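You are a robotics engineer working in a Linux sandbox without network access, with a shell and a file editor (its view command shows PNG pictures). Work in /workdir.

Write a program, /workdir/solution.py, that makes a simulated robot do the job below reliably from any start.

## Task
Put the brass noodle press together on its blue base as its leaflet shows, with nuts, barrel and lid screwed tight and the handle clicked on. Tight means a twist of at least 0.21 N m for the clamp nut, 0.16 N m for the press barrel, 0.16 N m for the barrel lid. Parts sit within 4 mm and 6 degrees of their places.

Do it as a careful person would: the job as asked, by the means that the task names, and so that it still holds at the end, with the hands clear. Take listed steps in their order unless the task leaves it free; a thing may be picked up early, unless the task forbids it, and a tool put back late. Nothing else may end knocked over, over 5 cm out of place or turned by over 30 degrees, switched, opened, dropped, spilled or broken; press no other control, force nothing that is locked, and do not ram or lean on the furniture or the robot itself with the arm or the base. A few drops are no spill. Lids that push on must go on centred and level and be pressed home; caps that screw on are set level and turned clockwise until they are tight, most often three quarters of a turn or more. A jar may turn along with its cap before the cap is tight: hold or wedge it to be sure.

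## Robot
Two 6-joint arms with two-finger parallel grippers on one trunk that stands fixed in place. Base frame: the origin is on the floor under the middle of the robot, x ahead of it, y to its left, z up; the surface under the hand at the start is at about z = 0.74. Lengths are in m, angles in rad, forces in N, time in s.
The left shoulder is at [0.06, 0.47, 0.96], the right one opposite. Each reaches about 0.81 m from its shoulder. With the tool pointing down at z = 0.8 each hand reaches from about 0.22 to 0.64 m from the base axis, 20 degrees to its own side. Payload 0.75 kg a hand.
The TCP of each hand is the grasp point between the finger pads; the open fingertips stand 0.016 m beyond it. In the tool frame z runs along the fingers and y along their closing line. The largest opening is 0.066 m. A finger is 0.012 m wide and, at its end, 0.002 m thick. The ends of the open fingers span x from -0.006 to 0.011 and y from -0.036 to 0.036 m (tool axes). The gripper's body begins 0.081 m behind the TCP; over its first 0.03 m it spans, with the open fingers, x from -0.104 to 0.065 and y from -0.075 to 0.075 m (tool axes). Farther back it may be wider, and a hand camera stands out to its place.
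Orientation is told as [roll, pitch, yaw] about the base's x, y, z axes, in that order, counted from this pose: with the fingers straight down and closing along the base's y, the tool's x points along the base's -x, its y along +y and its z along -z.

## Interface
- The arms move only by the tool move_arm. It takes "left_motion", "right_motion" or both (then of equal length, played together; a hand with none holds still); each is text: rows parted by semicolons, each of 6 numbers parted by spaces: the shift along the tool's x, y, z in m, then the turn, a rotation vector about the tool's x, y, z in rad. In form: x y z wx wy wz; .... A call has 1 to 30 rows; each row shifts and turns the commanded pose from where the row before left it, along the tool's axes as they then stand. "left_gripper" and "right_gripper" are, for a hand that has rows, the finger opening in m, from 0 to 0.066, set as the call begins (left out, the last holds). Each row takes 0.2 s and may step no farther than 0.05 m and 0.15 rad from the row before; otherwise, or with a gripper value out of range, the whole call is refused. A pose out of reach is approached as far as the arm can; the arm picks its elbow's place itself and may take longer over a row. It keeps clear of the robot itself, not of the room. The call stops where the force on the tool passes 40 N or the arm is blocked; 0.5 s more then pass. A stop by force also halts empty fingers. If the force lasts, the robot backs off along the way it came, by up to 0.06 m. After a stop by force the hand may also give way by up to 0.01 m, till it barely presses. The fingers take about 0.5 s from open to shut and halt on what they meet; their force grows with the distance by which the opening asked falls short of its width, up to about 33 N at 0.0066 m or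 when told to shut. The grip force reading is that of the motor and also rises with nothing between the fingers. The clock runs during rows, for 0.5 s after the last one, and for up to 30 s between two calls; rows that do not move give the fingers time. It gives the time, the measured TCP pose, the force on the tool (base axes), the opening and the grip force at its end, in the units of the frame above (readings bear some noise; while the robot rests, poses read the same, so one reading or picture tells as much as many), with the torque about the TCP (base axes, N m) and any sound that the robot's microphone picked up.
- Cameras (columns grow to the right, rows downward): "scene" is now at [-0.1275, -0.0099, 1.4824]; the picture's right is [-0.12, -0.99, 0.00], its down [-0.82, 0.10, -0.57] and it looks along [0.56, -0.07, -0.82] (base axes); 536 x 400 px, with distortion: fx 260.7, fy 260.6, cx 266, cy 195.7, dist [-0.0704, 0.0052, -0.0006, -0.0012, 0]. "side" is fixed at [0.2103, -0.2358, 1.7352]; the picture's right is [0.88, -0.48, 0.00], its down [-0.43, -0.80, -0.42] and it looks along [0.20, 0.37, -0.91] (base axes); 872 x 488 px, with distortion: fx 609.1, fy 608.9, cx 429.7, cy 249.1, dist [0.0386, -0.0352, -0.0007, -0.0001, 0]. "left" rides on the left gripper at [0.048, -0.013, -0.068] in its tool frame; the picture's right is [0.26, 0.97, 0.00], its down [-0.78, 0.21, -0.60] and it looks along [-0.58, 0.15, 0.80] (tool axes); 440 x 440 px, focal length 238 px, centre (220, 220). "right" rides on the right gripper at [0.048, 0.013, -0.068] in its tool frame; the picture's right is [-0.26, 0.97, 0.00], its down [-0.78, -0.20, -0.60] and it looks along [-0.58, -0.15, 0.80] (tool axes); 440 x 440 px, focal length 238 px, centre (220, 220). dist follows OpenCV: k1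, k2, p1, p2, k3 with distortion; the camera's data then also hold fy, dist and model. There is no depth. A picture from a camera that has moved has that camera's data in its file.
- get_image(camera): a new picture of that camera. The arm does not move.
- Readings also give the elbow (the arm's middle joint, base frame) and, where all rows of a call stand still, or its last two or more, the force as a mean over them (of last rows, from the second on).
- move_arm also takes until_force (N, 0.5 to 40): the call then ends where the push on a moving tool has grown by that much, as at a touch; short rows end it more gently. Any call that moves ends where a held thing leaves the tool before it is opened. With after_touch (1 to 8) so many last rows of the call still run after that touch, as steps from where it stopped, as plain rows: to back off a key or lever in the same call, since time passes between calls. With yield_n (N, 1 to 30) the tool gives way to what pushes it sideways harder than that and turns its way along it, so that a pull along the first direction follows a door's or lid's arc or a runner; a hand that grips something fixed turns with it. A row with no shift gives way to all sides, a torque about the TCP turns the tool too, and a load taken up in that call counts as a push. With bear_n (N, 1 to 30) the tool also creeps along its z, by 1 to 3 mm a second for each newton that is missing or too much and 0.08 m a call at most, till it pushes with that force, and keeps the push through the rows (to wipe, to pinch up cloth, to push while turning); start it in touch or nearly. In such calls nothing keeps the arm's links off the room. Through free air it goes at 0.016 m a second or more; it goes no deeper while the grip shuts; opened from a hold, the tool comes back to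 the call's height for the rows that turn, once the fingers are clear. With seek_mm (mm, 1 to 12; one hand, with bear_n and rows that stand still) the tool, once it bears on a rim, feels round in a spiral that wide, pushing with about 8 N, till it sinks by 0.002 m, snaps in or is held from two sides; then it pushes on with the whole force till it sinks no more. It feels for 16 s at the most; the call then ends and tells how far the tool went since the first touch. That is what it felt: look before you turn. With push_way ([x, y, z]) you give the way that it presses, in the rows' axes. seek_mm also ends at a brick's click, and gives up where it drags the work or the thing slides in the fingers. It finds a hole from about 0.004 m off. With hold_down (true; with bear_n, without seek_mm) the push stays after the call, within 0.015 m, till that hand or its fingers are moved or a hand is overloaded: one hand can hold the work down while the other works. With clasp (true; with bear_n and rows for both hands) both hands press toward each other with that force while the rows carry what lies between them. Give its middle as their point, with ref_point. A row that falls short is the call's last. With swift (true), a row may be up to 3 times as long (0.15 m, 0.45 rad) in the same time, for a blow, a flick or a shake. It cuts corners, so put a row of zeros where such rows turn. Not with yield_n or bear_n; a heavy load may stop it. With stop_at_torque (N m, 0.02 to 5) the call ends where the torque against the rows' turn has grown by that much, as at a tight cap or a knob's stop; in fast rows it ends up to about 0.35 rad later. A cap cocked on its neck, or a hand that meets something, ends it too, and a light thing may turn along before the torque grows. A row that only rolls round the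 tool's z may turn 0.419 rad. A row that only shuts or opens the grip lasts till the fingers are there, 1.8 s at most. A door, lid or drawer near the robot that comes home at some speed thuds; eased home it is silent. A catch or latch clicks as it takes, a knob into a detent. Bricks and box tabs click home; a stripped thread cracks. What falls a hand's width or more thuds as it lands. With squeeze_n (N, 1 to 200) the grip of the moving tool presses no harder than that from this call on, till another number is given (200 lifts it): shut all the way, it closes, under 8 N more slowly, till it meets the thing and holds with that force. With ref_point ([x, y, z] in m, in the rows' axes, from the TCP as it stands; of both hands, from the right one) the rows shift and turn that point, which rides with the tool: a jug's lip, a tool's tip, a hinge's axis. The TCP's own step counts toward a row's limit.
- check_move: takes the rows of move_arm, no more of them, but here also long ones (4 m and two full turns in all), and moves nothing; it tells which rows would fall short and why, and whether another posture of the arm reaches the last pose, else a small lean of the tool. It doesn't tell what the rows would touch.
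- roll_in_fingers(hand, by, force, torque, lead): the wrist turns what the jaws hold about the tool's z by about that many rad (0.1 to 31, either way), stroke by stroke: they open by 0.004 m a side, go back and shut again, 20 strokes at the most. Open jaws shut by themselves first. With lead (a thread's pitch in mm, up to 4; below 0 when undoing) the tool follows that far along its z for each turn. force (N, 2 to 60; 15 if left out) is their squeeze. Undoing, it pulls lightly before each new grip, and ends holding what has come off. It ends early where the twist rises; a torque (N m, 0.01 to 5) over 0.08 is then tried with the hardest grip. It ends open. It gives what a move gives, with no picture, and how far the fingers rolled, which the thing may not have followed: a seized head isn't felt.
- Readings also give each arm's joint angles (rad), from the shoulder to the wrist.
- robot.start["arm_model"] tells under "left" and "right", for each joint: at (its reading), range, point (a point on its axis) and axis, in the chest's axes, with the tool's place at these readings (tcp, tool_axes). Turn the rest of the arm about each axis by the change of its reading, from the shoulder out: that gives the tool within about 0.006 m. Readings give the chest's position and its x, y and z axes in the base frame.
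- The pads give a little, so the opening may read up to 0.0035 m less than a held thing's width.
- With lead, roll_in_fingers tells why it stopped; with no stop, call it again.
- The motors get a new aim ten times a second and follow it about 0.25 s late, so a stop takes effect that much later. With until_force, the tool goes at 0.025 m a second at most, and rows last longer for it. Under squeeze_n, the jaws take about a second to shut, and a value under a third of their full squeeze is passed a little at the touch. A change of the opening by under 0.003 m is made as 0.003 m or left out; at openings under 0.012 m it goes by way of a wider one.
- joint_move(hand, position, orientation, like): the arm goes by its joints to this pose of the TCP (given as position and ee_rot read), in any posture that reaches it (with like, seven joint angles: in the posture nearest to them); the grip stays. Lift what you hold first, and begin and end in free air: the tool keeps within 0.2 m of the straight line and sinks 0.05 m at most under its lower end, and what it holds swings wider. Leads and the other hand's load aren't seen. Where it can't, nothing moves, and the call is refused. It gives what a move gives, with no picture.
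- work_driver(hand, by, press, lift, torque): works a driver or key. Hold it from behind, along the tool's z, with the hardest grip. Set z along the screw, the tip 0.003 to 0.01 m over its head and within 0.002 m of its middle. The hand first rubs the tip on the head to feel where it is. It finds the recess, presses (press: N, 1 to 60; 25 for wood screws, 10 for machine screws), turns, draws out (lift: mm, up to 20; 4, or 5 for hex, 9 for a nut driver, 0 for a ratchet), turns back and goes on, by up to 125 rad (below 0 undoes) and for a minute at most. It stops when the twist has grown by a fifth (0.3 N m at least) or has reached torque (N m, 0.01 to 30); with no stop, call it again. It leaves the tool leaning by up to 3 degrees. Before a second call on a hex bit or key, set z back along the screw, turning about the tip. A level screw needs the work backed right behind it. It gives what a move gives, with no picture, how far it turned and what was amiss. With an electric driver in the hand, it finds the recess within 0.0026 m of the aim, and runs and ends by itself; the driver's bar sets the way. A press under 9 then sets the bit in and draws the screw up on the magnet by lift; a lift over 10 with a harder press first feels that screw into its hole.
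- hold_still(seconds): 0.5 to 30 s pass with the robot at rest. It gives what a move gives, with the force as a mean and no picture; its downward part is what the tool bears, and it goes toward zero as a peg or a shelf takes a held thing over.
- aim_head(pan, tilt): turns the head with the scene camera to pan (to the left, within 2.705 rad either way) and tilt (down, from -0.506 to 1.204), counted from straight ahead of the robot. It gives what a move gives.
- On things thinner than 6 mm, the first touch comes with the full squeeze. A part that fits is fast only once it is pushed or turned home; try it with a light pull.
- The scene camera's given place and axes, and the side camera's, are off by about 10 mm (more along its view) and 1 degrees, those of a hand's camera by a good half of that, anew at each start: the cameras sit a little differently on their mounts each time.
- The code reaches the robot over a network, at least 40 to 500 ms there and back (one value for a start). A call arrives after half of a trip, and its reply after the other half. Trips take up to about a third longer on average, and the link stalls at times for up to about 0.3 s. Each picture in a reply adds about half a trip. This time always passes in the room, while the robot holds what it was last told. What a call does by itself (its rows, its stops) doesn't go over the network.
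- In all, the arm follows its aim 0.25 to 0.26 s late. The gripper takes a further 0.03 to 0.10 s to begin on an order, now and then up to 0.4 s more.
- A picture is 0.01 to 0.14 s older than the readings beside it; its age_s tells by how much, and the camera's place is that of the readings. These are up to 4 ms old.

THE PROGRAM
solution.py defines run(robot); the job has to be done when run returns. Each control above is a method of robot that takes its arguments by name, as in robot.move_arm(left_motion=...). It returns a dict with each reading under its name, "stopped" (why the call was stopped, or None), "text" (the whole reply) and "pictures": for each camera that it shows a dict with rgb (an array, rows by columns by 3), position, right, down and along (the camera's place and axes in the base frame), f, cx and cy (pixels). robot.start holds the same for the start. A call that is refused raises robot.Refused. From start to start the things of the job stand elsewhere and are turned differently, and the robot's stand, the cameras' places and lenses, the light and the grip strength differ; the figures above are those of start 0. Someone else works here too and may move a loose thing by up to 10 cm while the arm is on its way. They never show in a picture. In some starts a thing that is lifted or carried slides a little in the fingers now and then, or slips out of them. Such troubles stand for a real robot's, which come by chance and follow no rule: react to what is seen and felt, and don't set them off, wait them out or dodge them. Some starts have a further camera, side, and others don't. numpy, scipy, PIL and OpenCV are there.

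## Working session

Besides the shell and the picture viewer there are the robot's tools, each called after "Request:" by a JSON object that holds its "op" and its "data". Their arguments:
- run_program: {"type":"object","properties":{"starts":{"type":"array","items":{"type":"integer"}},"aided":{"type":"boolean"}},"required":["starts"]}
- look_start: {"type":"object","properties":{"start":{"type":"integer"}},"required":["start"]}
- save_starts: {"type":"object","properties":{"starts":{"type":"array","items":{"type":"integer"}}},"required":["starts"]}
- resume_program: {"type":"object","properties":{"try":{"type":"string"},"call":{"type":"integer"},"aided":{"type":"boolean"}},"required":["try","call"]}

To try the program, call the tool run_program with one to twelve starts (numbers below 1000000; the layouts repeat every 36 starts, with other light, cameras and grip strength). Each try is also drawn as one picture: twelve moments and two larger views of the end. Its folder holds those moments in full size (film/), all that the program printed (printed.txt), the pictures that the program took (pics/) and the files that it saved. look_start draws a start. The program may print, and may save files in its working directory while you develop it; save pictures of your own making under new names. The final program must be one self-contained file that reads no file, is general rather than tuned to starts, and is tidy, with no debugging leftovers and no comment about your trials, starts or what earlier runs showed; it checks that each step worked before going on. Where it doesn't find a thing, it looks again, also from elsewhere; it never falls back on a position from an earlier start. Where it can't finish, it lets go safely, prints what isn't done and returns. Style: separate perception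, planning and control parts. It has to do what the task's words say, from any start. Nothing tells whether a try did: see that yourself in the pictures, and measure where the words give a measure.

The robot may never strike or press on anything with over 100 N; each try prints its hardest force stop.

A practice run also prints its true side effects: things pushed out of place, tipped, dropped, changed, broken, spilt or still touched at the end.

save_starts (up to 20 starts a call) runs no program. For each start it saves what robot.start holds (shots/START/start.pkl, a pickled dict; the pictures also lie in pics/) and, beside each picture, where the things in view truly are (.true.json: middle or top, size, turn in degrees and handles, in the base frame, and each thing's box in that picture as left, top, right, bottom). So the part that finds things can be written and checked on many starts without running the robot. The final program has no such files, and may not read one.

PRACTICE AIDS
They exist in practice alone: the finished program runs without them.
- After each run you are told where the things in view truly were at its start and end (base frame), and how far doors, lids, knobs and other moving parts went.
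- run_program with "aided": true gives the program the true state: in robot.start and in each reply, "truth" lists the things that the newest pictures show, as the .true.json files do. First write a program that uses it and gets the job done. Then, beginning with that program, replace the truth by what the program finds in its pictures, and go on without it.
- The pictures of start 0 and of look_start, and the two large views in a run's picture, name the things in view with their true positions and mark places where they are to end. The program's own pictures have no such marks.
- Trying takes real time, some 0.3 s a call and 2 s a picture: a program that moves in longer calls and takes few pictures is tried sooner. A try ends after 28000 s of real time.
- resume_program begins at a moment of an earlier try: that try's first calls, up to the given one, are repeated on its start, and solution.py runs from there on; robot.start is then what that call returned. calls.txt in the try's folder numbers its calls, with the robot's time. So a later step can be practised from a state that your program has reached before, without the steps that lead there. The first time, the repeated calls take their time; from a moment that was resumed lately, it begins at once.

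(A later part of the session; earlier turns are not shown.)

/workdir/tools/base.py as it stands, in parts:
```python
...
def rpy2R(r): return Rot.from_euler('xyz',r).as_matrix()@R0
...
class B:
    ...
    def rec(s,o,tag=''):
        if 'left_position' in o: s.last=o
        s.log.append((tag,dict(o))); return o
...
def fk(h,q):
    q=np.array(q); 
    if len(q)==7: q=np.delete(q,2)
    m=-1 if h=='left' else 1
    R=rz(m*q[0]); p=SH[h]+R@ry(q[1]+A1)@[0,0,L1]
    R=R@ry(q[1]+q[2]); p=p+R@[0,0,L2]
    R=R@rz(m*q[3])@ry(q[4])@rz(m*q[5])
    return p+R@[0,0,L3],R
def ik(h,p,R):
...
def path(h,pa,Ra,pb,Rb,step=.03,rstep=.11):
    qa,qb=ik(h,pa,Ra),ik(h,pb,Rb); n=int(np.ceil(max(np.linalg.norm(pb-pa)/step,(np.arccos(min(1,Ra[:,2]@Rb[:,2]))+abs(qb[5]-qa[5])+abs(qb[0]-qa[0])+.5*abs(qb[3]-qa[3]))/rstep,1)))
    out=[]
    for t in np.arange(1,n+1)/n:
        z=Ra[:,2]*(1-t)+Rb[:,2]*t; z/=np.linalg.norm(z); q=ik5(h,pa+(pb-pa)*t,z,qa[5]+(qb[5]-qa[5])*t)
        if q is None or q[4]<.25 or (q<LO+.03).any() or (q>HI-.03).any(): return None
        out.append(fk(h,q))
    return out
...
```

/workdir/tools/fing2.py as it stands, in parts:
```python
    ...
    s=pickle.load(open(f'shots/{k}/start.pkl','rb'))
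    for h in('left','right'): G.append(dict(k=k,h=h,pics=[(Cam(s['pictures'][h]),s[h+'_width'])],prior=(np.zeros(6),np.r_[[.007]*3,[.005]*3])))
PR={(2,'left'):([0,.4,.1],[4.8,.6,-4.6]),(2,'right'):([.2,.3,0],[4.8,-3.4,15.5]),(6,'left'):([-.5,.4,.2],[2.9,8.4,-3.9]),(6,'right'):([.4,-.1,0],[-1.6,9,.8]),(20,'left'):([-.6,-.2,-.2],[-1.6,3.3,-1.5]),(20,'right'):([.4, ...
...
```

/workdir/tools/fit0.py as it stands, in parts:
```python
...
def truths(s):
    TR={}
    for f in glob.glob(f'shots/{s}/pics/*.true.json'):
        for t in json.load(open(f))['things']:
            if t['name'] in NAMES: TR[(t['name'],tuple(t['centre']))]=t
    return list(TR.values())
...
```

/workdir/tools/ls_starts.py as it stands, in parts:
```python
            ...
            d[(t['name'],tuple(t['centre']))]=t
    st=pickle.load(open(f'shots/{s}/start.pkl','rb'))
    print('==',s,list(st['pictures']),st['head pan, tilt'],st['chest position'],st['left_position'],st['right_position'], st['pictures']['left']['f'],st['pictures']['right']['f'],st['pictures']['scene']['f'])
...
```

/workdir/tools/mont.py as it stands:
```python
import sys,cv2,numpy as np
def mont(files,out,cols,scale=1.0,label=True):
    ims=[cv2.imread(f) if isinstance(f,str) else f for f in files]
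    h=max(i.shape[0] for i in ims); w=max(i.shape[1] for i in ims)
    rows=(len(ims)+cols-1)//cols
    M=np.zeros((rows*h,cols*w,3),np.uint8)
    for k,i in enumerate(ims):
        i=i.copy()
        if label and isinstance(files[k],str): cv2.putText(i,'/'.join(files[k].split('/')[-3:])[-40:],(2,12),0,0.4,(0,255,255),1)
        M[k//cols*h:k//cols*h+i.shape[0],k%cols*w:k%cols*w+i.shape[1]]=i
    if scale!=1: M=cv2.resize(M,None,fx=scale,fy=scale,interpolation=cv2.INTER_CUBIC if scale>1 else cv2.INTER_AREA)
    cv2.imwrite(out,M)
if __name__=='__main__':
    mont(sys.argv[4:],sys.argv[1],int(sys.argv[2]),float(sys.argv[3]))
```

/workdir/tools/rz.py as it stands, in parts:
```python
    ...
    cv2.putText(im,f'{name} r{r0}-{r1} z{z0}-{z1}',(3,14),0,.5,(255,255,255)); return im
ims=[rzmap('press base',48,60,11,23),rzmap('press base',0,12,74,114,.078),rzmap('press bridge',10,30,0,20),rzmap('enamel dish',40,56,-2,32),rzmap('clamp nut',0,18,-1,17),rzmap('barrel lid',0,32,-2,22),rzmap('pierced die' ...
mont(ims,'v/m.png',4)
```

View /workdir/v/m.png

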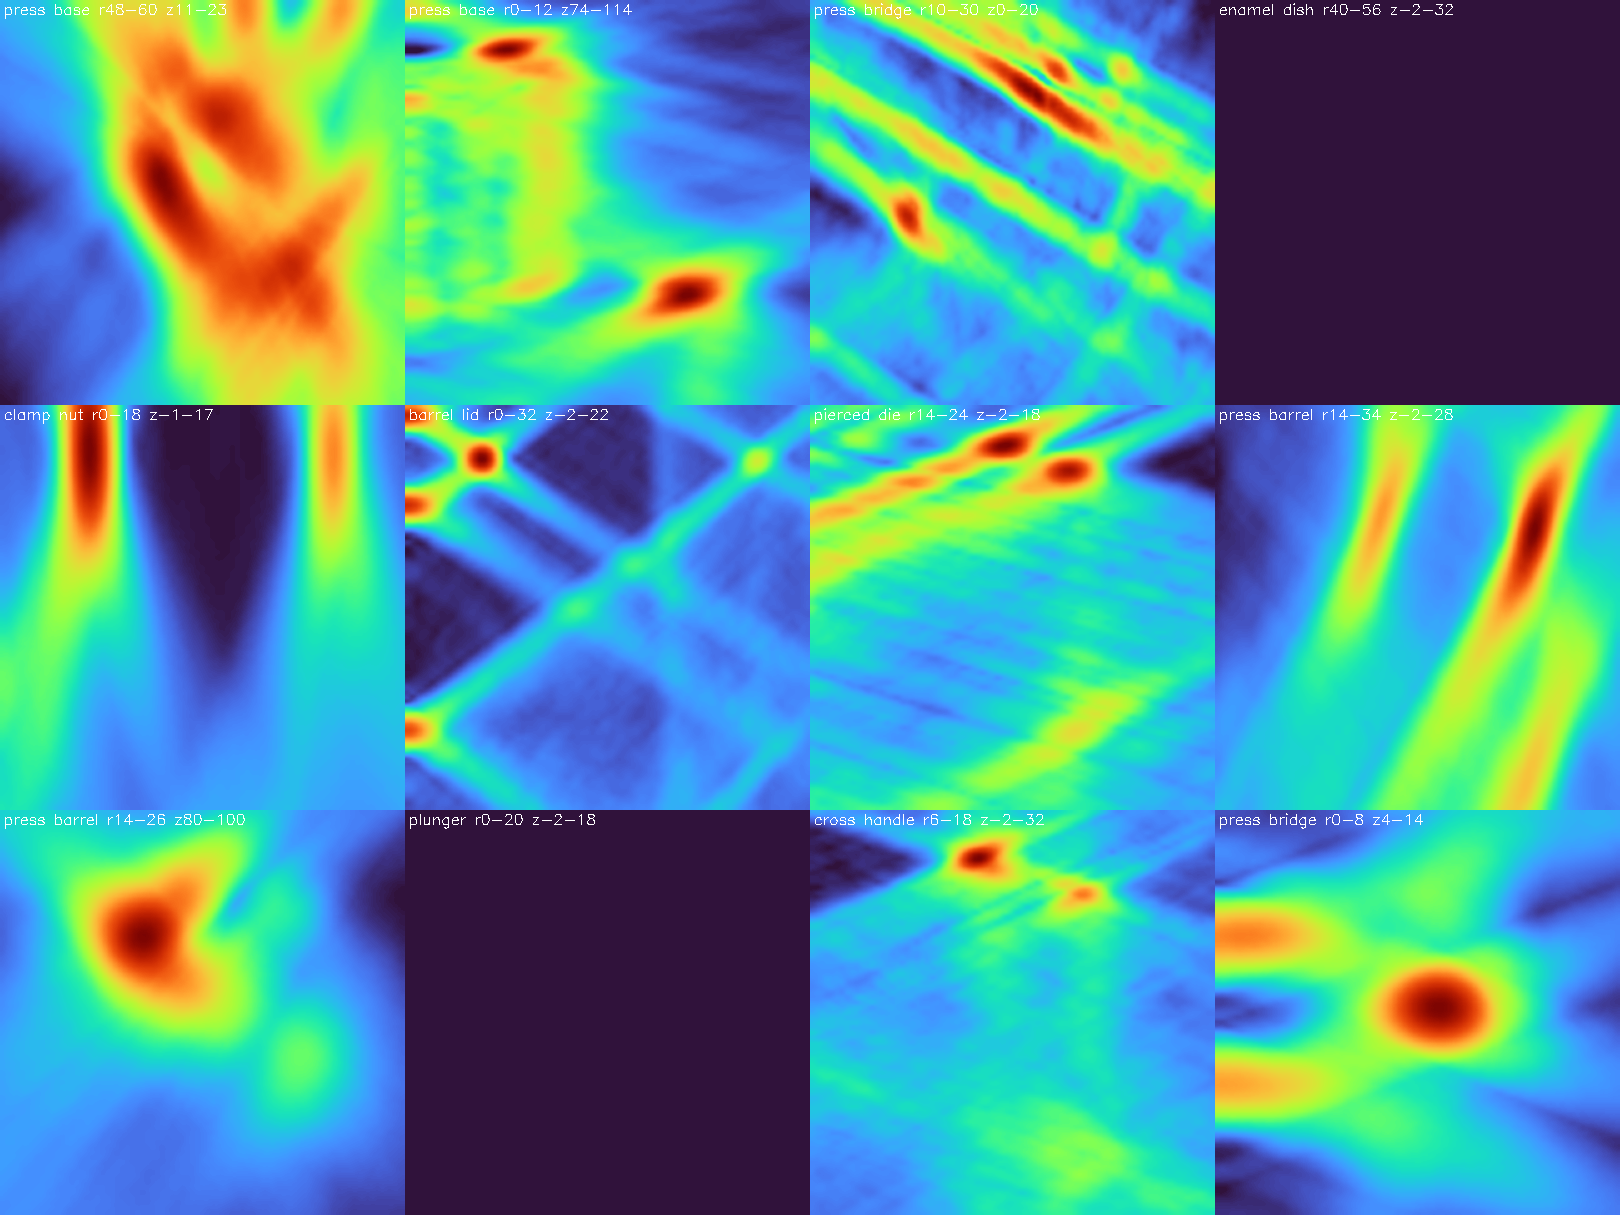

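```bash
cd /workdir; cat > tools/fric.py <<'E'
import sys; sys.path.insert(0,'tools')
from base import *
np.set_printoptions(precision=4)
def jac(h,q):
    p,R=fk(h,q); J=[]
    for k in range(6):
        p2,R2=fk(h,q+np.eye(6)[k]*1e-6); J.append(np.r_[p2-p,Rot.from_matrix(R2@R.T).as_rotvec()]/1e-6)
    return np.array(J).T
for s in(2,6,20):
  L=pickle.load(open(f'runs/007_start{s}/log.pkl','rb'))
  for h in('left','right'):
    rows=[];prev=None;d=None
    for tag,o in L:
        if 'cmd' in o and o['cmd'][0]==h:
            qc=ik(h,*o['cmd'][1]); q=ik(h,np.array(o[h+'_position']),rpy2R(o[h+'_ee_rot']))
            if prev is not None:
                if abs(qc-prev).max()>1e-4: d=qc-prev
                elif d is not None: rows.append((qc,q,d,jac(h,q).T@np.r_[o[h+'_contact_force'],o[h+'_torque']]))
            prev=qc
    qc,q,d,tau=map(np.array,zip(*rows)); e=qc-q; print(s,h,len(e))
    for j in range(6):
        m=abs(d[:,j])>.06; A=np.c_[np.sign(d[:,j]),np.ones(len(e))][m]; c=np.linalg.lstsq(A,e[m,j],rcond=None)[0]
        B_=np.c_[tau[:,j],np.ones(len(e))]; c2=np.linalg.lstsq(B_,e[:,j],rcond=None)[0]
        print('  j',j,'fric,bias',c,'sd %.4f'%(e[m,j]-A@c).std(),'| tau',c2,'sd %.4f'%(e[:,j]-B_@c2).std(),'tau sd %.2f'%tau[:,j].std())
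E
python3 tools/fric.py | head -28
```

```text
2 left 21
  j 0 fric,bias [ 0.0047 -0.0009] sd 0.0009 | tau [-0.0109  0.0001] sd 0.0039 tau sd 0.31
  j 1 fric,bias [ 0.0082 -0.0156] sd 0.0044 | tau [ 0.0019 -0.0168] sd 0.0087 tau sd 0.71
  j 2 fric,bias [ 0.0074 -0.0146] sd 0.0037 | tau [-0.0032 -0.013 ] sd 0.0032 tau sd 2.33
  j 3 fric,bias [0.0026 0.0004] sd 0.0022 | tau [-0.0025  0.0003] sd 0.0031 tau sd 0.19
  j 4 fric,bias [0.0022 0.0031] sd 0.0032 | tau [0.0014 0.0022] sd 0.0034 tau sd 1.60
  j 5 fric,bias [ 0.0053 -0.0017] sd 0.0034 | tau [-0.0501 -0.0017] sd 0.0031 tau sd 0.11
2 right 21
  j 0 fric,bias [ 0.0046 -0.0007] sd 0.0013 | tau [-0.0061 -0.0004] sd 0.0041 tau sd 0.49
  j 1 fric,bias [ 0.011 -0.02 ] sd 0.0040 | tau [ 0.0098 -0.0261] sd 0.0080 tau sd 0.87
  j 2 fric,bias [ 0.0095 -0.0091] sd 0.0046 | tau [-0.0026 -0.0087] sd 0.0061 tau sd 3.22
  j 3 fric,bias [0.0033 0.002 ] sd 0.0036 | tau [0.009  0.0016] sd 0.0041 tau sd 0.19
  j 4 fric,bias [ 0.0025 -0.0007] sd 0.0047 | tau [ 0.0002 -0.0008] sd 0.0053 tau sd 2.44
  j 5 fric,bias [ 0.0063 -0.0015] sd 0.0027 | tau [-0.0721 -0.0021] sd 0.0040 tau sd 0.08
6 left 21
  j 0 fric,bias [ 0.0046 -0.0006] sd 0.0017 | tau [-0.0095  0.0011] sd 0.0036 tau sd 0.32
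  j 1 fric,bias [ 0.0083 -0.0167] sd 0.0037 | tau [ 0.0046 -0.0207] sd 0.0084 tau sd 1.04
  j 2 fric,bias [ 0.0088 -0.0143] sd 0.0036 | tau [-0.0026 -0.013 ] sd 0.0047 tau sd 3.09
  j 3 fric,bias [0.0013 0.    ] sd 0.0034 | tau [ 0.0066 -0.0003] sd 0.0032 tau sd 0.11
  j 4 fric,bias [0.0031 0.0026] sd 0.0031 | tau [0.0008 0.0019] sd 0.0040 tau sd 2.13
  j 5 fric,bias [ 0.0051 -0.0013] sd 0.0032 | tau [-0.0555 -0.0008] sd 0.0038 tau sd 0.08
6 right 21
  j 0 fric,bias [ 0.0038 -0.0002] sd 0.0013 | tau [-0.002  -0.0001] sd 0.0040 tau sd 0.40
  j 1 fric,bias [ 0.0107 -0.0161] sd 0.0043 | tau [ 0.0112 -0.0202] sd 0.0092 tau sd 0.64
  j 2 fric,bias [ 0.0091 -0.0148] sd 0.0053 | tau [-0.0033 -0.0147] sd 0.0053 tau sd 2.70
  j 3 fric,bias [0.0018 0.0003] sd 0.0018 | tau [-0.0026  0.0002] sd 0.0025 tau sd 0.18
  j 4 fric,bias [0.0042 0.0034] sd 0.0039 | tau [-0.0001  0.0035] sd 0.0056 tau sd 2.09
  j 5 fric,bias [0.006  0.0005] sd 0.0023 | tau [-0.0788  0.0006] sd 0.0027 tau sd 0.07
```

```bash
cd /workdir; df -h . | tail -1; cat > src/a_geometry.py <<'E'
import cv2
import numpy as np

MM = 1e-3
DEG = np.pi / 180
TABLE = 0.74
UP = np.array([0.0, 0.0, 1.0])
HANDS = ("left", "right")


class Trouble(Exception):
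    """A step did not work as planned."""


# ======================================================================================
# Geometry and kinematics
# ======================================================================================

def rot(vector):
    return cv2.Rodrigues(np.asarray(vector, float))[0]


def rotvec(R):
    return cv2.Rodrigues(np.ascontiguousarray(R))[0].ravel()


def rot_x(a):
    c, s = np.cos(a), np.sin(a)
    return np.array([[1.0, 0, 0], [0, c, -s], [0, s, c]])


def rot_y(a):
    c, s = np.cos(a), np.sin(a)
    return np.array([[c, 0, s], [0, 1.0, 0], [-s, 0, c]])


def rot_z(a):
    c, s = np.cos(a), np.sin(a)
    return np.array([[c, -s, 0], [s, c, 0], [0, 0, 1.0]])


def pose(R=None, p=(0, 0, 0)):
    T = np.eye(4)
    if R is not None:
        T[:3, :3] = R
    T[:3, 3] = p
    return T


def inverse(T):
    return pose(T[:3, :3].T, -T[:3, :3].T @ T[:3, 3])


def apply(T, points):
    return np.asarray(points) @ T[:3, :3].T + T[:3, 3]


def shifted(T, by):
    return pose(T[:3, :3], T[:3, 3] + by)


def raised(T, by):
    return shifted(T, UP * by)


def nudged(T, twist):
    """T turned about its own origin and shifted, both in its parent's axes."""
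    return pose(rot(twist[:3]) @ T[:3, :3], T[:3, 3] + twist[3:])


def twist_between(A, B):
    return np.r_[rotvec(B[:3, :3] @ A[:3, :3].T), B[:3, 3] - A[:3, 3]]


def unit(v):
    return v / (np.linalg.norm(v, axis=-1, keepdims=True) + 1e-12)


def norm(v):
    return float(np.linalg.norm(v))


def angle_between(a, b):
    return float(np.arccos(np.clip(unit(a) @ unit(b), -1, 1)))


def turn_onto(a, b):
    """The least rotation that takes direction a onto direction b."""
    return rot(unit(np.cross(a, b)) * angle_between(a, b))


def wrap(angle, period=2 * np.pi):
    return (angle + period / 2) % period - period / 2


def heading(v):
    return float(np.arctan2(v[1], v[0]))


def orthonormal(M):
    u, _, vt = np.linalg.svd(M)
    return u @ vt


TOOL_DOWN = np.diag([-1.0, 1.0, -1.0])
SHOULDER = {"left": np.array([0.06, 0.47, 0.96]), "right": np.array([0.06, -0.47, 0.96])}
MIRROR = {"left": -1.0, "right": 1.0}
UPPER_ARM, UPPER_ARM_BEND, FOREARM, HAND_LENGTH = np.hypot(0.3, 0.06), np.arctan2(0.06, 0.3), 0.3, 0.2
JOINT_LOW = np.array([-3.0, -1.7, 0.38, -2.6, 0.25, -2.98])
JOINT_HIGH = np.array([3.0, 1.19, 2.9, 2.6, 2.15, 2.98])
OPEN = 0.066
TIP = 0.016


def read_pose(reply, hand):
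    roll, pitch, yaw = reply[hand + "_ee_rot"]
    return pose(rot_z(yaw) @ rot_y(pitch) @ rot_x(roll) @ TOOL_DOWN, reply[hand + "_position"])


def arm_links(hand, q):
    """Elbow, wrist and tool pose for six joint angles."""
    m = MIRROR[hand]
    R = rot_z(m * q[0])
    elbow = SHOULDER[hand] + (R @ rot_y(q[1] + UPPER_ARM_BEND))[:, 2] * UPPER_ARM
    R = R @ rot_y(q[1] + q[2])
    wrist = elbow + R[:, 2] * FOREARM
    R = R @ rot_z(m * q[3]) @ rot_y(q[4]) @ rot_z(m * q[5])
    return elbow, wrist, pose(R, wrist + R[:, 2] * HAND_LENGTH)


def forward(hand, q):
    return arm_links(hand, q)[2]


def joints_for(hand, T):
    """Joint angles for a tool pose; beyond reach they are those of the stretched arm."""
    m = MIRROR[hand]
    w = T[:3, 3] - HAND_LENGTH * T[:3, 2] - SHOULDER[hand]
    d = norm(w)
    lean = np.arctan2(np.hypot(w[0], w[1]), w[2])
    upper = lean - np.arccos(np.clip((UPPER_ARM ** 2 + d * d - FOREARM ** 2) / (2 * UPPER_ARM * d), -1, 1))
    fore = lean + np.arccos(np.clip((FOREARM ** 2 + d * d - UPPER_ARM ** 2) / (2 * FOREARM * d), -1, 1))
    M = (rot_z(heading(w)) @ rot_y(fore)).T @ T[:3, :3]
    return np.array([m * heading(w), upper - UPPER_ARM_BEND, fore - upper + UPPER_ARM_BEND,
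                     m * np.arctan2(M[1, 2], M[0, 2]), np.arccos(np.clip(M[2, 2], -1, 1)),
                     m * np.arctan2(M[2, 1], -M[2, 0])])


def within_limits(q, margin=0.0):
    return bool(np.all(q > JOINT_LOW + margin) and np.all(q < JOINT_HIGH - margin))


def gravity_levers(q):
    """Levers of the arm's weight about the shoulder and the elbow."""
    hand = np.sin(q[1] + q[2] + q[4] * np.cos(q[3])) * HAND_LENGTH
    elbow = np.sin(q[1] + q[2]) * FOREARM + 0.5 * hand
    return np.sin(q[1] + UPPER_ARM_BEND) * UPPER_ARM + 0.6 * elbow, elbow


def straight_path(hand, start, goal, step=0.03, turn=0.1):
    """Joint angles along a straight tool path, with the last joint turning evenly."""
    A, B = forward(hand, start), forward(hand, goal)
    swing = angle_between(A[:3, 2], B[:3, 2]) + np.abs(goal - start) @ [0.7, 0, 0, 0.4, 0, 1]
    count = int(np.ceil(max(norm(B[:3, 3] - A[:3, 3]) / step, swing / turn, 1)))
    path = []
    for t in np.arange(1, count) / count:
        axis = A[:3, 2] * (1 - t) + B[:3, 2] * t
        q = joints_for(hand, pose(turn_onto(A[:3, 2], axis) @ A[:3, :3], A[:3, 3] * (1 - t) + B[:3, 3] * t))
        q[5] = start[5] * (1 - t) + goal[5] * t
        path.append(q)
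    return path + [goal]
E
cat > src/b_shapes.py <<'E'


# ======================================================================================
# Perception: shapes of the things (sizes in mm, origin under the middle, z up)
# ======================================================================================

def slab_interval(origin, ray, low, high):
    ray = np.where(np.abs(ray) < 1e-9, 1e-9, ray)
    a, b = (low - origin) / ray, (high - origin) / ray
    return np.minimum(a, b), np.maximum(a, b)


def cylinder_interval(origin, ray, radius):
    a = (ray[:, :2] ** 2).sum(1) + 1e-12
    b = (origin[:, :2] * ray[:, :2]).sum(1)
    disc = b * b - a * ((origin[:, :2] ** 2).sum(1) - radius ** 2)
    root = np.sqrt(np.maximum(disc, 0))
    return np.where(disc > 0, (-b - root) / a, 9.0), np.where(disc > 0, (-b + root) / a, -9.0)


class Solid:
    """A tube, or a box if `size` holds two half widths; it runs from z0 to z1 in `frame`."""

    def __init__(self, z0, z1, size, bore=0.0, x=0.0, frame=None, outline=1.0):
        self.z0, self.z1, self.bore = z0 * MM, z1 * MM, bore * MM
        self.size = np.asarray(size) * MM
        self.round = self.size.ndim == 0
        self.frame = pose(p=(x * MM, 0, 0)) if frame is None else frame
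        self.back = inverse(self.frame)
        self.outline = outline if self.round else 0.0

    def hides(self, points, eye, skin=0.25 * MM):
        origin = apply(self.back, points)
        ray = apply(self.back, eye) - origin
        spans = [slab_interval(origin[:, 2], ray[:, 2], self.z0 + skin, self.z1 - skin)]
        if self.round:
            spans.append(cylinder_interval(origin, ray, self.size - skin))
        else:
            spans += [slab_interval(origin[:, i], ray[:, i], skin - self.size[i], self.size[i] - skin)
                      for i in (0, 1)]
        enter = np.maximum(np.max([s[0] for s in spans], 0), 0)
        leave = np.minimum(np.min([s[1] for s in spans], 0), 1)
        hit = enter < leave
        if self.bore:
            bore_in, bore_out = cylinder_interval(origin, ray, self.bore + skin)
            hit &= (bore_in > enter) | (bore_out < leave)
        return hit

    def distance(self, points):
        p = apply(self.back, points)
        along = np.maximum(self.z0 - p[:, 2], p[:, 2] - self.z1)
        if self.round:
            radial = np.hypot(p[:, 0], p[:, 1])
            gaps = [along, np.maximum(radial - self.size, (self.bore or -1) - radial)]
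        else:
            gaps = [along, np.abs(p[:, 0]) - self.size[0], np.abs(p[:, 1]) - self.size[1]]
        return np.linalg.norm(np.maximum(gaps, 0), axis=0) + np.minimum(np.max(gaps, 0), 0)

    def silhouette(self, eye):
        e = apply(self.back, eye)
        spread = np.arccos(min(1.0, self.size / max(np.hypot(e[0], e[1]), 1e-6)))
        sides = []
        for a in (heading(e) - spread, heading(e) + spread):
            x, y = self.size / MM * np.cos(a), self.size / MM * np.sin(a)
            sides.append(line((x, y, self.z0 / MM), (x, y, self.z1 / MM), self.outline))
        return moved_edges(self.frame, np.vstack(sides))


def line(a, b, weight=1.0, spacing=4.0):
    """Edge samples: rows of point, tangent as long as the sample, weight."""
    a, b = np.array(a, float), np.array(b, float)
    n = int(np.clip(norm(b - a) / spacing, 4, 28))
    t = (np.arange(n)[:, None] + 0.5) / n
    return np.c_[(a + (b - a) * t) * MM, np.tile((b - a) / n * MM, (n, 1)), np.full(n, weight)]


def circle(z, radius, weight=1.0, x=0.0):
    n = int(np.clip(2.5 * radius, 16, 56))
    a = (np.arange(n) + 0.5) * 2 * np.pi / n
    points = np.c_[x + radius * np.cos(a), radius * np.sin(a), np.full(n, z)]
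    return np.c_[points * MM, np.c_[-np.sin(a), np.cos(a), 0 * a] * 2 * np.pi * radius / n * MM, np.full(n, weight)]


def rectangle(z, half_x, half_y, weight=1.0):
    corners = [(half_x, half_y, z), (-half_x, half_y, z), (-half_x, -half_y, z), (half_x, -half_y, z)]
    return np.vstack([line(corners[i - 1], corners[i], weight) for i in range(4)])


def moved_edges(T, edges):
    return np.c_[apply(T, edges[:, :3]), edges[:, 3:6] @ T[:3, :3].T, edges[:, 6]]


class Shape:
    """Solids and edges of a thing. `period` is the turn after which it looks the same (0: any)."""

    def __init__(self, solids, edges, radius, height, period=0.0):
        self.solids, self.fixed_edges = solids, np.vstack(edges)
        self.radius, self.height, self.period = radius * MM, height * MM, period

    def edges(self, eye):
        return np.vstack([self.fixed_edges] + [s.silhouette(eye) for s in self.solids if s.outline])

    def hides(self, points, eye):
        return np.any([s.hides(points, eye) for s in self.solids], 0)

    def distance(self, points):
        return np.min([s.distance(points) for s in self.solids], 0)


POST_X = 78.0
HANDLE_BAR = pose(rot_y(np.pi / 2), (0, 0, 20 * MM))
SHAPES = {
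    "base": Shape(
        [Solid(5.5, 15, (99.5, 61.5)), Solid(15, 19.5, 56.7, 53, outline=0)]
        + [Solid(15, 84.7, 8.2, x=x) for x in (-POST_X, POST_X)]
        + [Solid(84.7, 108, 3.9, x=x, outline=0.6) for x in (-POST_X, POST_X)],
        [rectangle(15, 99.5, 61.5), rectangle(6, 99.7, 61.7, 0.5), circle(18, 52.9, 0.6), circle(15, 56.7, 0.4)]
        + [circle(z, r, w, x) for x in (-POST_X, POST_X)
           for z, r, w in ((84.7, 8.3, 1), (15, 8.2, 0.4), (109.2, 3.0, 0.7))],
        118, 109, np.pi),
    "dish": Shape(
        [Solid(0, 30, 51.5, 49.5, outline=0.4)],
        [circle(29.5, 52.0), circle(1, 51.2, 0.4)], 52, 30),
    "bridge": Shape(
        [Solid(0, 9, (95, 29), 15), Solid(9, 16.7, 25.3, 21.2, outline=0)],
        [rectangle(9, 95, 29), rectangle(0, 95, 29, 0.4), circle(9, 4.45, 1, -POST_X), circle(9, 4.45, 1, POST_X),
         circle(9, 14.9), circle(15.3, 21.2, 0.6), circle(16.7, 25.3, 0.6), circle(9, 25.3, 0.4)],
        99, 17, np.pi),
    "nut": Shape(
        [Solid(0, 15, 14.7, outline=0.5)],
        [circle(15, 14.75), circle(15, 3.8), circle(0, 14.75, 0.4)], 15, 15),
    "die": Shape(
        [Solid(0, 14.8, 20.4, outline=0.6)],
        [circle(16, 18.9, 0.7), circle(14.8, 20.4), circle(1, 20.3, 0.5)], 20.5, 16),
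    "barrel": Shape(
        [Solid(0, 18.6, 29.7, 26, outline=0.7), Solid(10, 18.6, 29.7, 18.2, outline=0), Solid(18.6, 94.5, 22.2, 18.2)],
        [circle(0, 29.7, 0.6), circle(18.6, 29.8), circle(18.6, 22.2, 0.6), circle(94.5, 22.2), circle(94, 18.2)],
        30, 95),
    "plunger": Shape(
        [Solid(0, 13.5, 17.2, outline=0.6), Solid(13.5, 125.5, 5.4)],
        [circle(13.5, 17.0), circle(1, 17.2, 0.5), circle(126, 4.5, 0.7)], 17.5, 126),
    "lid": Shape(
        [Solid(0, 19, 27.8, 6, outline=0.5)],
        [circle(19, 27.9), circle(19, 6.0), circle(0, 27.9, 0.5)], 28, 19),
    "handle": Shape(
        [Solid(0, 25.2, 14, outline=0.6), Solid(-55, 55, 7.5, frame=HANDLE_BAR)],
        [circle(28, 11.0), circle(25.2, 14.0, 0.7), circle(0, 13.9, 0.4)]
        + [moved_edges(HANDLE_BAR, circle(z, 7.0, 0.6)) for z in (-55, 55)],
        55, 28, np.pi),
}


def finger_outline(opening):
    """Per finger, in tool axes: inner edge far back, two corners of the tip, outer edge."""
    y = opening / 2 / MM
    return [np.array([(-17.3, s * (y + 4.5), -30.0), (-0.9, s * y, 16.0), (8.7, s * y, 16.0),
                      (8.9, s * (y + 3.4), 15.0), (15.9, s * (y + 17.6), -19.0)]) for s in (-1, 1)]


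def finger_edges(opening):
    return np.vstack([line(a, b, spacing=3.0) for back, far, near, outer, root in finger_outline(opening)
                      for a, b in ((back, far - (0, 0, 1)), (far + (1, 0, 0), near - (1, 0, 0)), (outer, root))])
E
cat > src/c_vision.py <<'E'


# ======================================================================================
# Perception: pictures, and an estimate of where hands and things truly are
# ======================================================================================

EDGE_LEVEL = 0.035
OPPONENT_COLOURS = np.array([[0.33, 0.34, 0.33], [0.8, -0.8, 0], [0.4, 0.4, -0.8]], np.float32)


def sample(image, uv, method=cv2.INTER_LINEAR):
    """Image values at pixel positions of any array shape."""
    flat = np.asarray(uv, np.float32).reshape(-1, 2)
    grid = np.zeros((-(-max(len(flat), 1) // 1024) * 1024, 2), np.float32)
    grid[:len(flat)] = flat
    values = cv2.remap(image, grid.reshape(-1, 1024, 2), None, method)
    return values.reshape(len(grid), -1)[:len(flat)].reshape(uv.shape[:-1] + image.shape[2:])


def edge_tensor(rgb):
    """Per pixel, the products xx, 2xy, yy of colour gradients relative to the brightness."""
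    smooth = cv2.GaussianBlur(rgb.astype(np.float32), (0, 0), 0.7)
    level = cv2.GaussianBlur(smooth.mean(2), (0, 0), 3)[..., None] + 25
    colours = smooth @ OPPONENT_COLOURS.T
    gx, gy = cv2.Scharr(colours, -1, 1, 0) / 32 / level, cv2.Scharr(colours, -1, 0, 1) / 32 / level
    return np.dstack([(gx * gx).sum(2), 2 * (gx * gy).sum(2), (gy * gy).sum(2)])


def across(tensor, normal):
    """Squared edge strength across the given normals."""
    nx, ny = normal[..., 0], normal[..., 1]
    return np.maximum(tensor[..., 0] * nx * nx + tensor[..., 1] * nx * ny + tensor[..., 2] * ny * ny, 0)


class View:
    """One picture with its camera."""

    def __init__(self, picture):
        self.rgb = np.asarray(picture["rgb"])
        self.camera = pose(orthonormal(np.c_[picture["right"], picture["down"], picture["along"]]), picture["position"])
        self.focal = picture["f"]
        self.centre = np.array([picture["cx"], picture["cy"]]) - 0.5
        self.distortion = picture.get("dist")
        self.tensor = edge_tensor(self.rgb)
        self.soft_tensor = cv2.GaussianBlur(self.tensor, (0, 0), 0.9)
        self.usable = np.zeros(self.rgb.shape[:2], np.uint8)
        self.usable[3:-3, 3:-3] = 1

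    def pixels(self, local):
        ray = local[..., :2] / np.maximum(local[..., 2:], 1e-3)
        if self.distortion is not None:
            r2 = np.minimum((ray * ray).sum(-1, keepdims=True), 3.0)
            ray = ray * (1 + self.distortion[0] * r2 + self.distortion[1] * r2 * r2)
        return np.clip(ray * self.focal + self.centre, -9999, 9999)

    def project(self, points):
        return self.pixels(apply(inverse(self.camera), points))

    def sees(self, uv):
        return sample(self.usable, uv, cv2.INTER_NEAREST) > 0

    def trace(self, points, tangents):
        """Pixels, normals and lengths of edge samples given in the camera's axes."""
        uv = self.pixels(points)
        along = (self.pixels(points + tangents * 0.05) - uv) * 20
        return uv, unit(along[..., ::-1] * (-1, 1)), np.linalg.norm(along, axis=-1)

    def mask_fingers(self, mount, opening):
        for corners in finger_outline(opening):
            side = np.sign(corners[0, 1])
            outline = np.vstack([corners, (16, side * 120, -19), (16, side * 120, -45), (-22, side * 120, -45),
                                 corners[0] + (corners[0] - corners[1]) * 0.35])
            local = apply(inverse(mount), outline * MM)
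            local[:, 2] = np.maximum(local[:, 2], 4 * MM)
            polygon = np.round(self.pixels(local)).astype(np.int32)
            cv2.fillPoly(self.usable, [polygon], 0)
            cv2.polylines(self.usable, [polygon], True, 0, 7)

    def match(self, uv, normals, spread):
        """For each edge sample, the offset to the likeliest edge in the picture and its weight."""
        offsets = np.linspace(-1, 1, 21 if spread < 1.6 else 41) * max(2.5, 2.5 * spread)
        tensor = sample(self.tensor, uv[:, None] + normals[:, None] * offsets[:, None], cv2.INTER_CUBIC)
        power = across(tensor, normals[:, None])
        level = np.sqrt(power)
        left, middle, right = level[:, :-2], level[:, 1:-1], level[:, 2:]
        odds = ((middle >= left) & (middle > right)) * middle ** 2 / (middle ** 2 + EDGE_LEVEL ** 2)
        odds = odds * np.exp(-0.5 * (offsets[1:-1] / spread) ** 2)
        best = (np.arange(len(uv)), odds.argmax(1))
        fine = (left - right)[best] / (2 * (left - 2 * middle + right)[best] - 1e-9)
        offset = offsets[1:-1][best[1]] + np.clip(fine, -0.5, 0.5) * (offsets[1] - offsets[0])
        return offset, odds[best] ** 2 / (odds.sum(1) + 0.1)

    def support(self, edges, shifts):
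        """How well the picture bears out edges at each of many shifts: the sum and its greatest possible value."""
        back = inverse(self.camera)
        local = moved_edges(back, edges)
        _, normals, lengths = self.trace(local[:, :3], local[:, 3:6])
        uv = self.pixels(local[None, :, :3] + (shifts @ back[:3, :3].T)[:, None])
        tensor = sample(self.soft_tensor, uv)
        power = across(tensor, normals)
        power = np.maximum(power - 1.5 * (tensor[..., 0] + tensor[..., 2] - power), 0)
        weights = self.sees(uv) * (np.minimum(lengths, 6) * edges[:, 6])
        return (weights * power / (power + EDGE_LEVEL ** 2)).sum(1), weights.sum(1)


class Thing:
    """A thing's pose, kept relative to the table, a hand or another thing."""

    def __init__(self, name, shape, block):
        self.name, self.shape, self.block = name, shape, block
        self.parent, self.local = None, None
        self.match = self.seen = 0.0

    @property
    def known(self):
        return self.local is not None

    def pose(self, change=None):
        local = self.local if change is None else nudged(self.local, change[self.block])
        return local if self.parent is None else self.parent.pose(change) @ local

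    def unknowns(self):
        own = list(range(self.block.start, self.block.stop))
        return own + (self.parent.unknowns() if self.parent else [])

    @property
    def place(self):
        return self.pose()[:3, 3]


class HandModel:
    """How a hand and its camera truly lie, given what the motors read.

    Its values: joint offsets (6), give of shoulder and elbow under the arm's weight (2), pose of the
    arm's foot (6), what these leave unexplained near the present posture (6), the camera's mount (6).
    """
    LOCAL = slice(14, 20)
    LOCAL_SPREAD = np.r_[[0.25 * DEG] * 3, [1.2 * MM] * 3]
    SPREAD = np.r_[np.array([0.5, 0.8, 0.8, 1.5, 1.8, 3.5]) * DEG, 0.012, 0.02, 0.4 * DEG, 0.4 * DEG, 1e-5,
                   6 * MM, 4 * MM, 5 * MM, LOCAL_SPREAD, [0.5 * DEG] * 3, [7 * MM] * 3]

    def __init__(self, hand, start, block):
        self.name, self.block = hand, block
        self.values = np.zeros(len(self.SPREAD))
        self.joints = self.seen_at = joints_for(hand, read_pose(start, hand))
        self.opening = start[hand + "_width"]
        self.given_mount = inverse(read_pose(start, hand)) @ View(start["pictures"][hand]).camera

    def _values(self, change):
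        return self.values if change is None else self.values + change[self.block]

    def true_pose(self, joints, change=None):
        v = self._values(change)
        q = joints + v[:6]
        q[1:3] += v[6:8] * gravity_levers(joints)
        foot = SHOULDER[self.name]
        T = pose(rot(v[8:11]), foot + v[11:14]) @ shifted(forward(self.name, q), -foot)
        return nudged(T, v[self.LOCAL])

    def joints_to_reach(self, T):
        aim = T
        for _ in range(4):
            aim = nudged(aim, twist_between(self.true_pose(joints_for(self.name, aim)), T))
        return joints_for(self.name, aim)

    def pose(self, change=None):
        return self.true_pose(self.joints, change)

    def mount(self, change=None):
        return nudged(self.given_mount, self._values(change)[20:])

    def camera(self, change=None):
        return self.pose(change) @ self.mount(change)

    def unknowns(self):
        return list(range(self.block.start, self.block.stop))


def on_table_spread(shift, turn=0.0):
    return np.array([1e-4, 1e-4, max(turn, 1e-4), shift, shift, 0.1 * MM])


class World:
    """One Kalman filter over both hand models and the poses of all things, fed by edges in pictures."""

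    def __init__(self, start, names):
        size = len(HandModel.SPREAD)
        self.hands = {h: HandModel(h, start, slice(i * size, (i + 1) * size)) for i, h in enumerate(HANDS)}
        self.things = {n: Thing(n, SHAPES[n.split()[0]], slice(2 * size + 6 * i, 2 * size + 6 * i + 6))
                       for i, n in enumerate(names)}
        self.cov = np.diag(np.r_[HandModel.SPREAD, HandModel.SPREAD, np.zeros(6 * len(names))] ** 2)

    def __getitem__(self, name):
        return self.things[name]

    def known(self):
        return [t for t in self.things.values() if t.known]

    def put(self, thing, T, spread, parent=None):
        """Starts a thing's estimate anew at world pose T; `spread` is in its parent's axes."""
        thing.parent = parent
        thing.local = T.copy() if parent is None else inverse(parent.pose()) @ T
        self.cov[thing.block, :] = self.cov[:, thing.block] = 0
        self.loosen(thing, spread)

    def loosen(self, thing, spread):
        self.cov[thing.block, thing.block] += np.diag(np.asarray(spread) ** 2)

    def jacobian(self, function, unknowns):
        base, J = function(None), np.zeros((6, len(self.cov)))
        for i in set(unknowns):
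            change = np.zeros(len(self.cov))
            change[i] = 1e-4
            J[:, i] = twist_between(base, function(change)) / 1e-4
        return J

    def _age(self, hand):
        """What was learnt near the last posture fades as the arm moves on."""
        keep = np.exp(-0.01 - (norm((hand.joints - hand.seen_at) * (1, 1, 1, 1, 1, 0.4)) / 0.8))
        local = slice(hand.block.start + hand.LOCAL.start, hand.block.start + hand.LOCAL.stop)
        hand.values[hand.LOCAL] *= keep
        self.cov[local, :] *= keep
        self.cov[:, local] *= keep
        self.cov[local, local] += np.diag((1 - keep ** 2) * hand.LOCAL_SPREAD ** 2)
        hand.seen_at = hand.joints

    def _solve(self, info, pull, change):
        gain = np.linalg.solve(np.eye(len(info)) + self.cov @ info, self.cov)
        return gain @ (pull + info @ change), (gain + gain.T) / 2

    def _accept(self, change, cov):
        for hand in self.hands.values():
            hand.values = hand.values + change[hand.block]
        for thing in self.known():
            thing.local = nudged(thing.local, change[thing.block])
        self.cov = cov

    def view_from(self, hand, picture):
        self._age(hand)
        view = View(picture)
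        view.camera = hand.camera()
        view.mask_fingers(hand.mount(), hand.opening)
        return view

    def visible_edges(self, view, shape, T, skip=None, change=None):
        """The edges of a shape at pose T that neither it nor other known things hide, in world axes."""
        eye = view.camera[:3, 3]
        local_eye = apply(inverse(T), eye)
        edges = shape.edges(local_eye)
        edges = moved_edges(T, edges[~shape.hides(edges[:, :3], local_eye)])
        for other in self.known():
            if other is not skip and len(edges):
                back = inverse(other.pose(change))
                eye_there, points = apply(back, eye), apply(back, edges[:, :3])
                ray = unit(points.mean(0) - eye_there)
                reach = other.shape.radius + other.shape.height + shape.radius + shape.height
                if norm(np.cross(ray, eye_there)) < reach:
                    edges = edges[~other.shape.hides(points, eye_there)]
        return edges

    @staticmethod
    def _edge_equations(view, edges, origin, spread):
        """Normal equations for the twist of edges about `origin`, their match and their length in view."""
        back = inverse(view.camera)
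        local = moved_edges(back, edges)
        uv, normals, lengths = view.trace(local[:, :3], local[:, 3:6])
        keep = view.sees(uv) & (local[:, 2] > 0.02)
        if keep.sum() < 6:
            return np.zeros((6, 6)), np.zeros(6), 0.0, 0.0
        local, edges, uv, normals = local[keep], edges[keep], uv[keep], normals[keep]
        offset, match = view.match(uv, normals, spread)
        slope = np.c_[normals, -(normals * local[:, :2]).sum(1) / local[:, 2]] * view.focal / local[:, 2:3]
        slope = slope @ back[:3, :3]
        J = np.c_[np.cross(edges[:, :3] - origin, slope), slope]
        share = np.minimum(lengths[keep], 6) * edges[:, 6]
        weights = match * share / 4 / spread ** 2
        return J.T @ (J * weights[:, None]), J.T @ (weights * offset), match @ share / share.sum(), share.sum()

    def _fit(self, view, hand, things, change, spreads):
        camera_twist = self.jacobian(hand.camera, hand.unknowns())
        twists = {}
        for thing in things:
            lever = np.eye(6)
            lever[3:, :3] = np.cross(thing.place - hand.camera()[:3, 3], np.eye(3))
            twists[thing] = self.jacobian(thing.pose, thing.unknowns()) - lever @ camera_twist
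        for spread in spreads:
            view.camera = hand.camera(change)
            info, pull = np.zeros_like(self.cov), np.zeros(len(self.cov))
            for thing in things:
                T = thing.pose(change)
                edges = self.visible_edges(view, thing.shape, T, thing, change)
                H, b, thing.match, thing.seen = self._edge_equations(view, edges, T[:3, 3], spread)
                info += twists[thing].T @ H @ twists[thing]
                pull += twists[thing].T @ b
            change, cov = self._solve(info, pull, change)
        return change, cov

    def update(self, view, hand, things, guesses=(), spread=3.0, least=0.3):
        """Fits things to a picture, starting from `guesses` (thing, pose); returns those that matched."""
        start = np.zeros(len(self.cov))
        for thing, T in guesses:
            parent = np.eye(4) if thing.parent is None else thing.parent.pose(start)
            start[thing.block] = twist_between(thing.local, inverse(parent) @ T)
        spreads = np.r_[np.geomspace(spread, 1.0, 3 + int(2 * spread)), 1.0]
        things = list(things)
        while things:
            change, cov = self._fit(view, hand, things, start, spreads)
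            good = [t for t in things if t.match > least and t.seen > 25]
            if all(t in good or t.seen == 0 for t in things):
                self._accept(change, cov)
                things = good
                break
            things = good
        view.camera = hand.camera()
        return things

    def calibrate_mount(self, hand, views):
        """Finds where the camera sits on its hand from the outline of the open fingers."""
        edges = finger_edges(hand.opening)
        local = moved_edges(inverse(hand.mount()), edges)
        uv, normals, _ = views[0].trace(local[:, :3], local[:, 3:6])
        middles = np.repeat([half.mean(0) for half in np.split(uv, 2)], len(uv) // 2, 0)
        normals *= np.sign(((uv - middles) * normals).sum(1))[:, None]
        steps = np.arange(-20, 21) * MM
        shifts = np.stack(np.meshgrid(steps[7:-7], steps[7:-7], steps[::2]), -1).reshape(-1, 3)
        uv = views[0].pixels(local[None, :, :3] - shifts[:, None])
        score = 0
        for view in views:
            light = np.log(cv2.GaussianBlur(view.rgb.astype(np.float32).max(2), (0, 0), 1.5) + 15)
            outside, inside = (sample(light, np.clip(uv + side * normals, 0, len(light) - 1)) for side in (3, -3))
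            score = score + np.clip(outside - inside, 0, 0.6).sum(1)
        change = np.zeros(len(self.cov))
        change[hand.block][23:] = hand.mount()[:3, :3] @ shifts[score.argmax()]
        twist = -self.jacobian(hand.mount, hand.unknowns())
        for spread in (4, 3, 2, 1.5, 1, 1, 1):
            H, b, match = np.zeros((6, 6)), np.zeros(6), 0.0
            for view in views:
                view.camera = hand.mount(change)
                dH, db, dmatch, _ = self._edge_equations(view, edges, view.camera[:3, 3], spread)
                H, b, match = H + dH * 4 / len(views), b + db * 4 / len(views), match + dmatch / len(views)
            change, cov = self._solve(twist.T @ H @ twist, twist.T @ b, change)
        self._accept(change, cov)
        return match

    def search(self, views, shape, T, reach, turn=0.0, skip=None):
        """The pose near T, shifted level by up to `reach` and turned by up to `turn`, that fits best."""
        step = 1.6 * min(norm(v.camera[:3, 3] - T[:3, 3]) / v.focal for v in views)
        steps = np.arange(-int(reach / step) - 1, int(reach / step) + 2) * step
        shifts = np.stack(np.meshgrid(steps, steps, [0.0]), -1).reshape(-1, 3)
        count = int(turn * shape.radius / step / 1.3)
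        best = (-1.0, T)
        for angle in np.linspace(-turn, turn, 2 * count + 1) if count else [0.0]:
            turned = nudged(T, np.r_[0, 0, angle, 0, 0, 0])
            found, possible = 0.0, 0.0
            for view in views:
                edges = self.visible_edges(view, shape, turned, skip)
                if len(edges):
                    stride = 1 + len(edges) // 150
                    a, b = view.support(edges[::stride], shifts)
                    found, possible = found + a * stride, possible + b * stride
            score = found / (possible + np.max(possible) * 0.1 + 20)
            if np.max(score) > best[0]:
                best = (float(np.max(score)), shifted(turned, shifts[np.argmax(score)]))
        return best
E
cat > tools/dev.py <<'E'


# ---- development harness (not part of the final program) ----
import pickle as _pickle, glob as _glob, time as _time, os as _os


def load_log(folder):
    """The recorded calls of a try, with pictures."""
    start, calls, first = _pickle.load(open(folder + '/log.pkl', 'rb'))
    for name, kw, reply in calls:
        for cam, pic in (reply.get('pictures') or {}).items():
            if 'png' in pic: pic['rgb'] = cv2.imdecode(pic.pop('png'), 1)
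    return start, calls


class DevRobot:
    def __init__(self, robot, replay=None, upto=0):
        self.robot = robot; self.calls = []; self.queue = []
        self.Refused = robot.Refused if robot else RuntimeError
        if replay:
            self.start, calls = load_log(replay); self.queue = calls[:upto] if upto else calls
        else: self.start = robot.start
        self.truth = {}; self.note(self.start); self.warned = False

    def note(self, reply):
        things = reply.get('truth') or []
        for t in things:
            if t['name'] != 'clamp nut': self.truth[t['name']] = t
        nuts = [t for t in things if t['name'] == 'clamp nut']
        if nuts: self.truth['nuts'] = nuts

    def __getattr__(self, name):
        def call(**kw):
            if self.queue:
                n, k, reply = self.queue.pop(0)
                if n != name: raise SystemExit(f'replay mismatch at call {len(self.calls)+1}: {n} was {name}')
            elif self.robot is None: raise SystemExit('end of log')
            else: reply = dict(getattr(self.robot, name)(**kw))
            keep = dict(reply)
            if reply.get('pictures'):
                keep['pictures'] = {c: {**{k: v for k, v in p.items() if k != 'rgb'}, 'png': cv2.imencode('.png', np.asarray(p['rgb']))[1]} for c, p in reply['pictures'].items()}
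            self.calls.append((name, kw, keep)); self.note(reply)
            for l in reply['text'].split('\n'):
                k = l.split(':')[0]
                if k not in reply or k == 'stopped' or 'sound' in k or 'heard' in k:
                    if 'mean force' not in k and l != 'taken': print(f'   [{len(self.calls)}] {l[:260]}')
                elif isinstance(reply[k], str) and k != 'text' and l != 'taken': print(f'   [{len(self.calls)}] {l[:260]}')
            return reply
        return call

    def save(self):
        _pickle.dump((dict(self.start), self.calls, 0), open('log.pkl', 'wb'))


def overlay(world, view, things=None, z=1):
    im = cv2.resize(view.rgb[..., ::-1], None, fx=z, fy=z, interpolation=cv2.INTER_CUBIC)
    im = (255 * (im / 255.) ** .8).astype(np.uint8)
    for t in things or world.known():
        e = world.visible_edges(view, t.shape, t.pose(), t)
        if not len(e): continue
        loc = moved_edges(inverse(view.camera), e); uv, n, _ = view.trace(loc[:, :3], loc[:, 3:6])
        k = view.sees(uv) & (loc[:, 2] > .02)
        if not k.any(): continue
        _, w = view.match(uv[k], n[k], 1.)
        for u, ww in zip(uv[k], w):
            cv2.circle(im, tuple(np.round(((u + .5) * z - .5) * 8).astype(int)), 5, (0, 255, 0) if ww > .3 else (0, 0, 255), -1, cv2.LINE_AA, 3)
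    return im


np.set_printoptions(precision=4, suppress=True, linewidth=200)
TRUE_NAMES = {'base': 'press base', 'dish': 'enamel dish', 'bridge': 'press bridge', 'die': 'pierced die', 'barrel': 'press barrel', 'plunger': 'plunger', 'lid': 'barrel lid', 'handle': 'cross handle'}
E
cat > tools/t2.py <<'E'
import sys,glob; sys.path.insert(0,'tools')
for f in sorted(glob.glob('src/[abc]_*.py'))+['tools/dev.py']: exec(compile(open(f).read(),f,'exec'))
import pickle,json,time
from mont import mont
s=int(sys.argv[1]); start=pickle.load(open(f'shots/{s}/start.pkl','rb'))
TR={}
for f in glob.glob(f'shots/{s}/pics/*.true.json'):
    for t in json.load(open(f))['things']: TR[(t['name'],tuple(t['centre']))]=t
inv_={v:k for k,v in TRUE_NAMES.items()}; tr={}
for t in TR.values():
    n=inv_.get(t['name']) or (('nut 2' if 'nut 1' in tr else 'nut 1') if t['name']=='clamp nut' else None)
    if n and t['tilt']<10: tr[n]=pose(rot_z(t['yaw']*DEG),t['centre'][:2]+[TABLE])
W=World(start,list(tr)); L=pickle.load(open(f'runs/007_start{s}/log.pkl','rb'))
P=[]
for tag,o in L:
    if 'left_position' in o: last=o
    for h,pic in o.get('pictures',{}).items(): P.append((h,pic,last))
for h in HANDS:
    print(W.calibrate_mount(W.hands[h],[View(start['pictures'][h])]+[View(p[1]) for p in P if p[0]==h][:2]),W.hands[h].values[20:])
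W.put(W['base'],shifted(tr['base'],(.008,-.008,0)),on_table_spread(.02,.1)); ims=[]; n={'left':0,'right':0}
for h,pic,last in P:
    H=W.hands[h]; H.joints=joints_for(h,read_pose(last,h)); H.opening=last[h+'_width']; v=W.view_from(H,pic); t0=time.time(); c0=v.camera.copy()
    if n[h]<3:
        sc,T=W.search([v],W['base'].shape,W['base'].pose(),.04,.15,W['base']); g=W.update(v,H,[W['base']],[(W['base'],T)],6); 
    else:
        for k,T in tr.items():
            if not W[k].known and v.sees(v.project(T[:3,3])) and norm(T[:3,3]-v.camera[:3,3])<.4:
                sc,T=W.search([v],W[k].shape,T,.015,.1 if W[k].shape.period else 0); 
                if sc>.35: W.put(W[k],T,on_table_spread(.005,.05 if W[k].shape.period else 0))
        g=W.update(v,H,W.known())
    n[h]+=1; d=twist_between(c0,v.camera)
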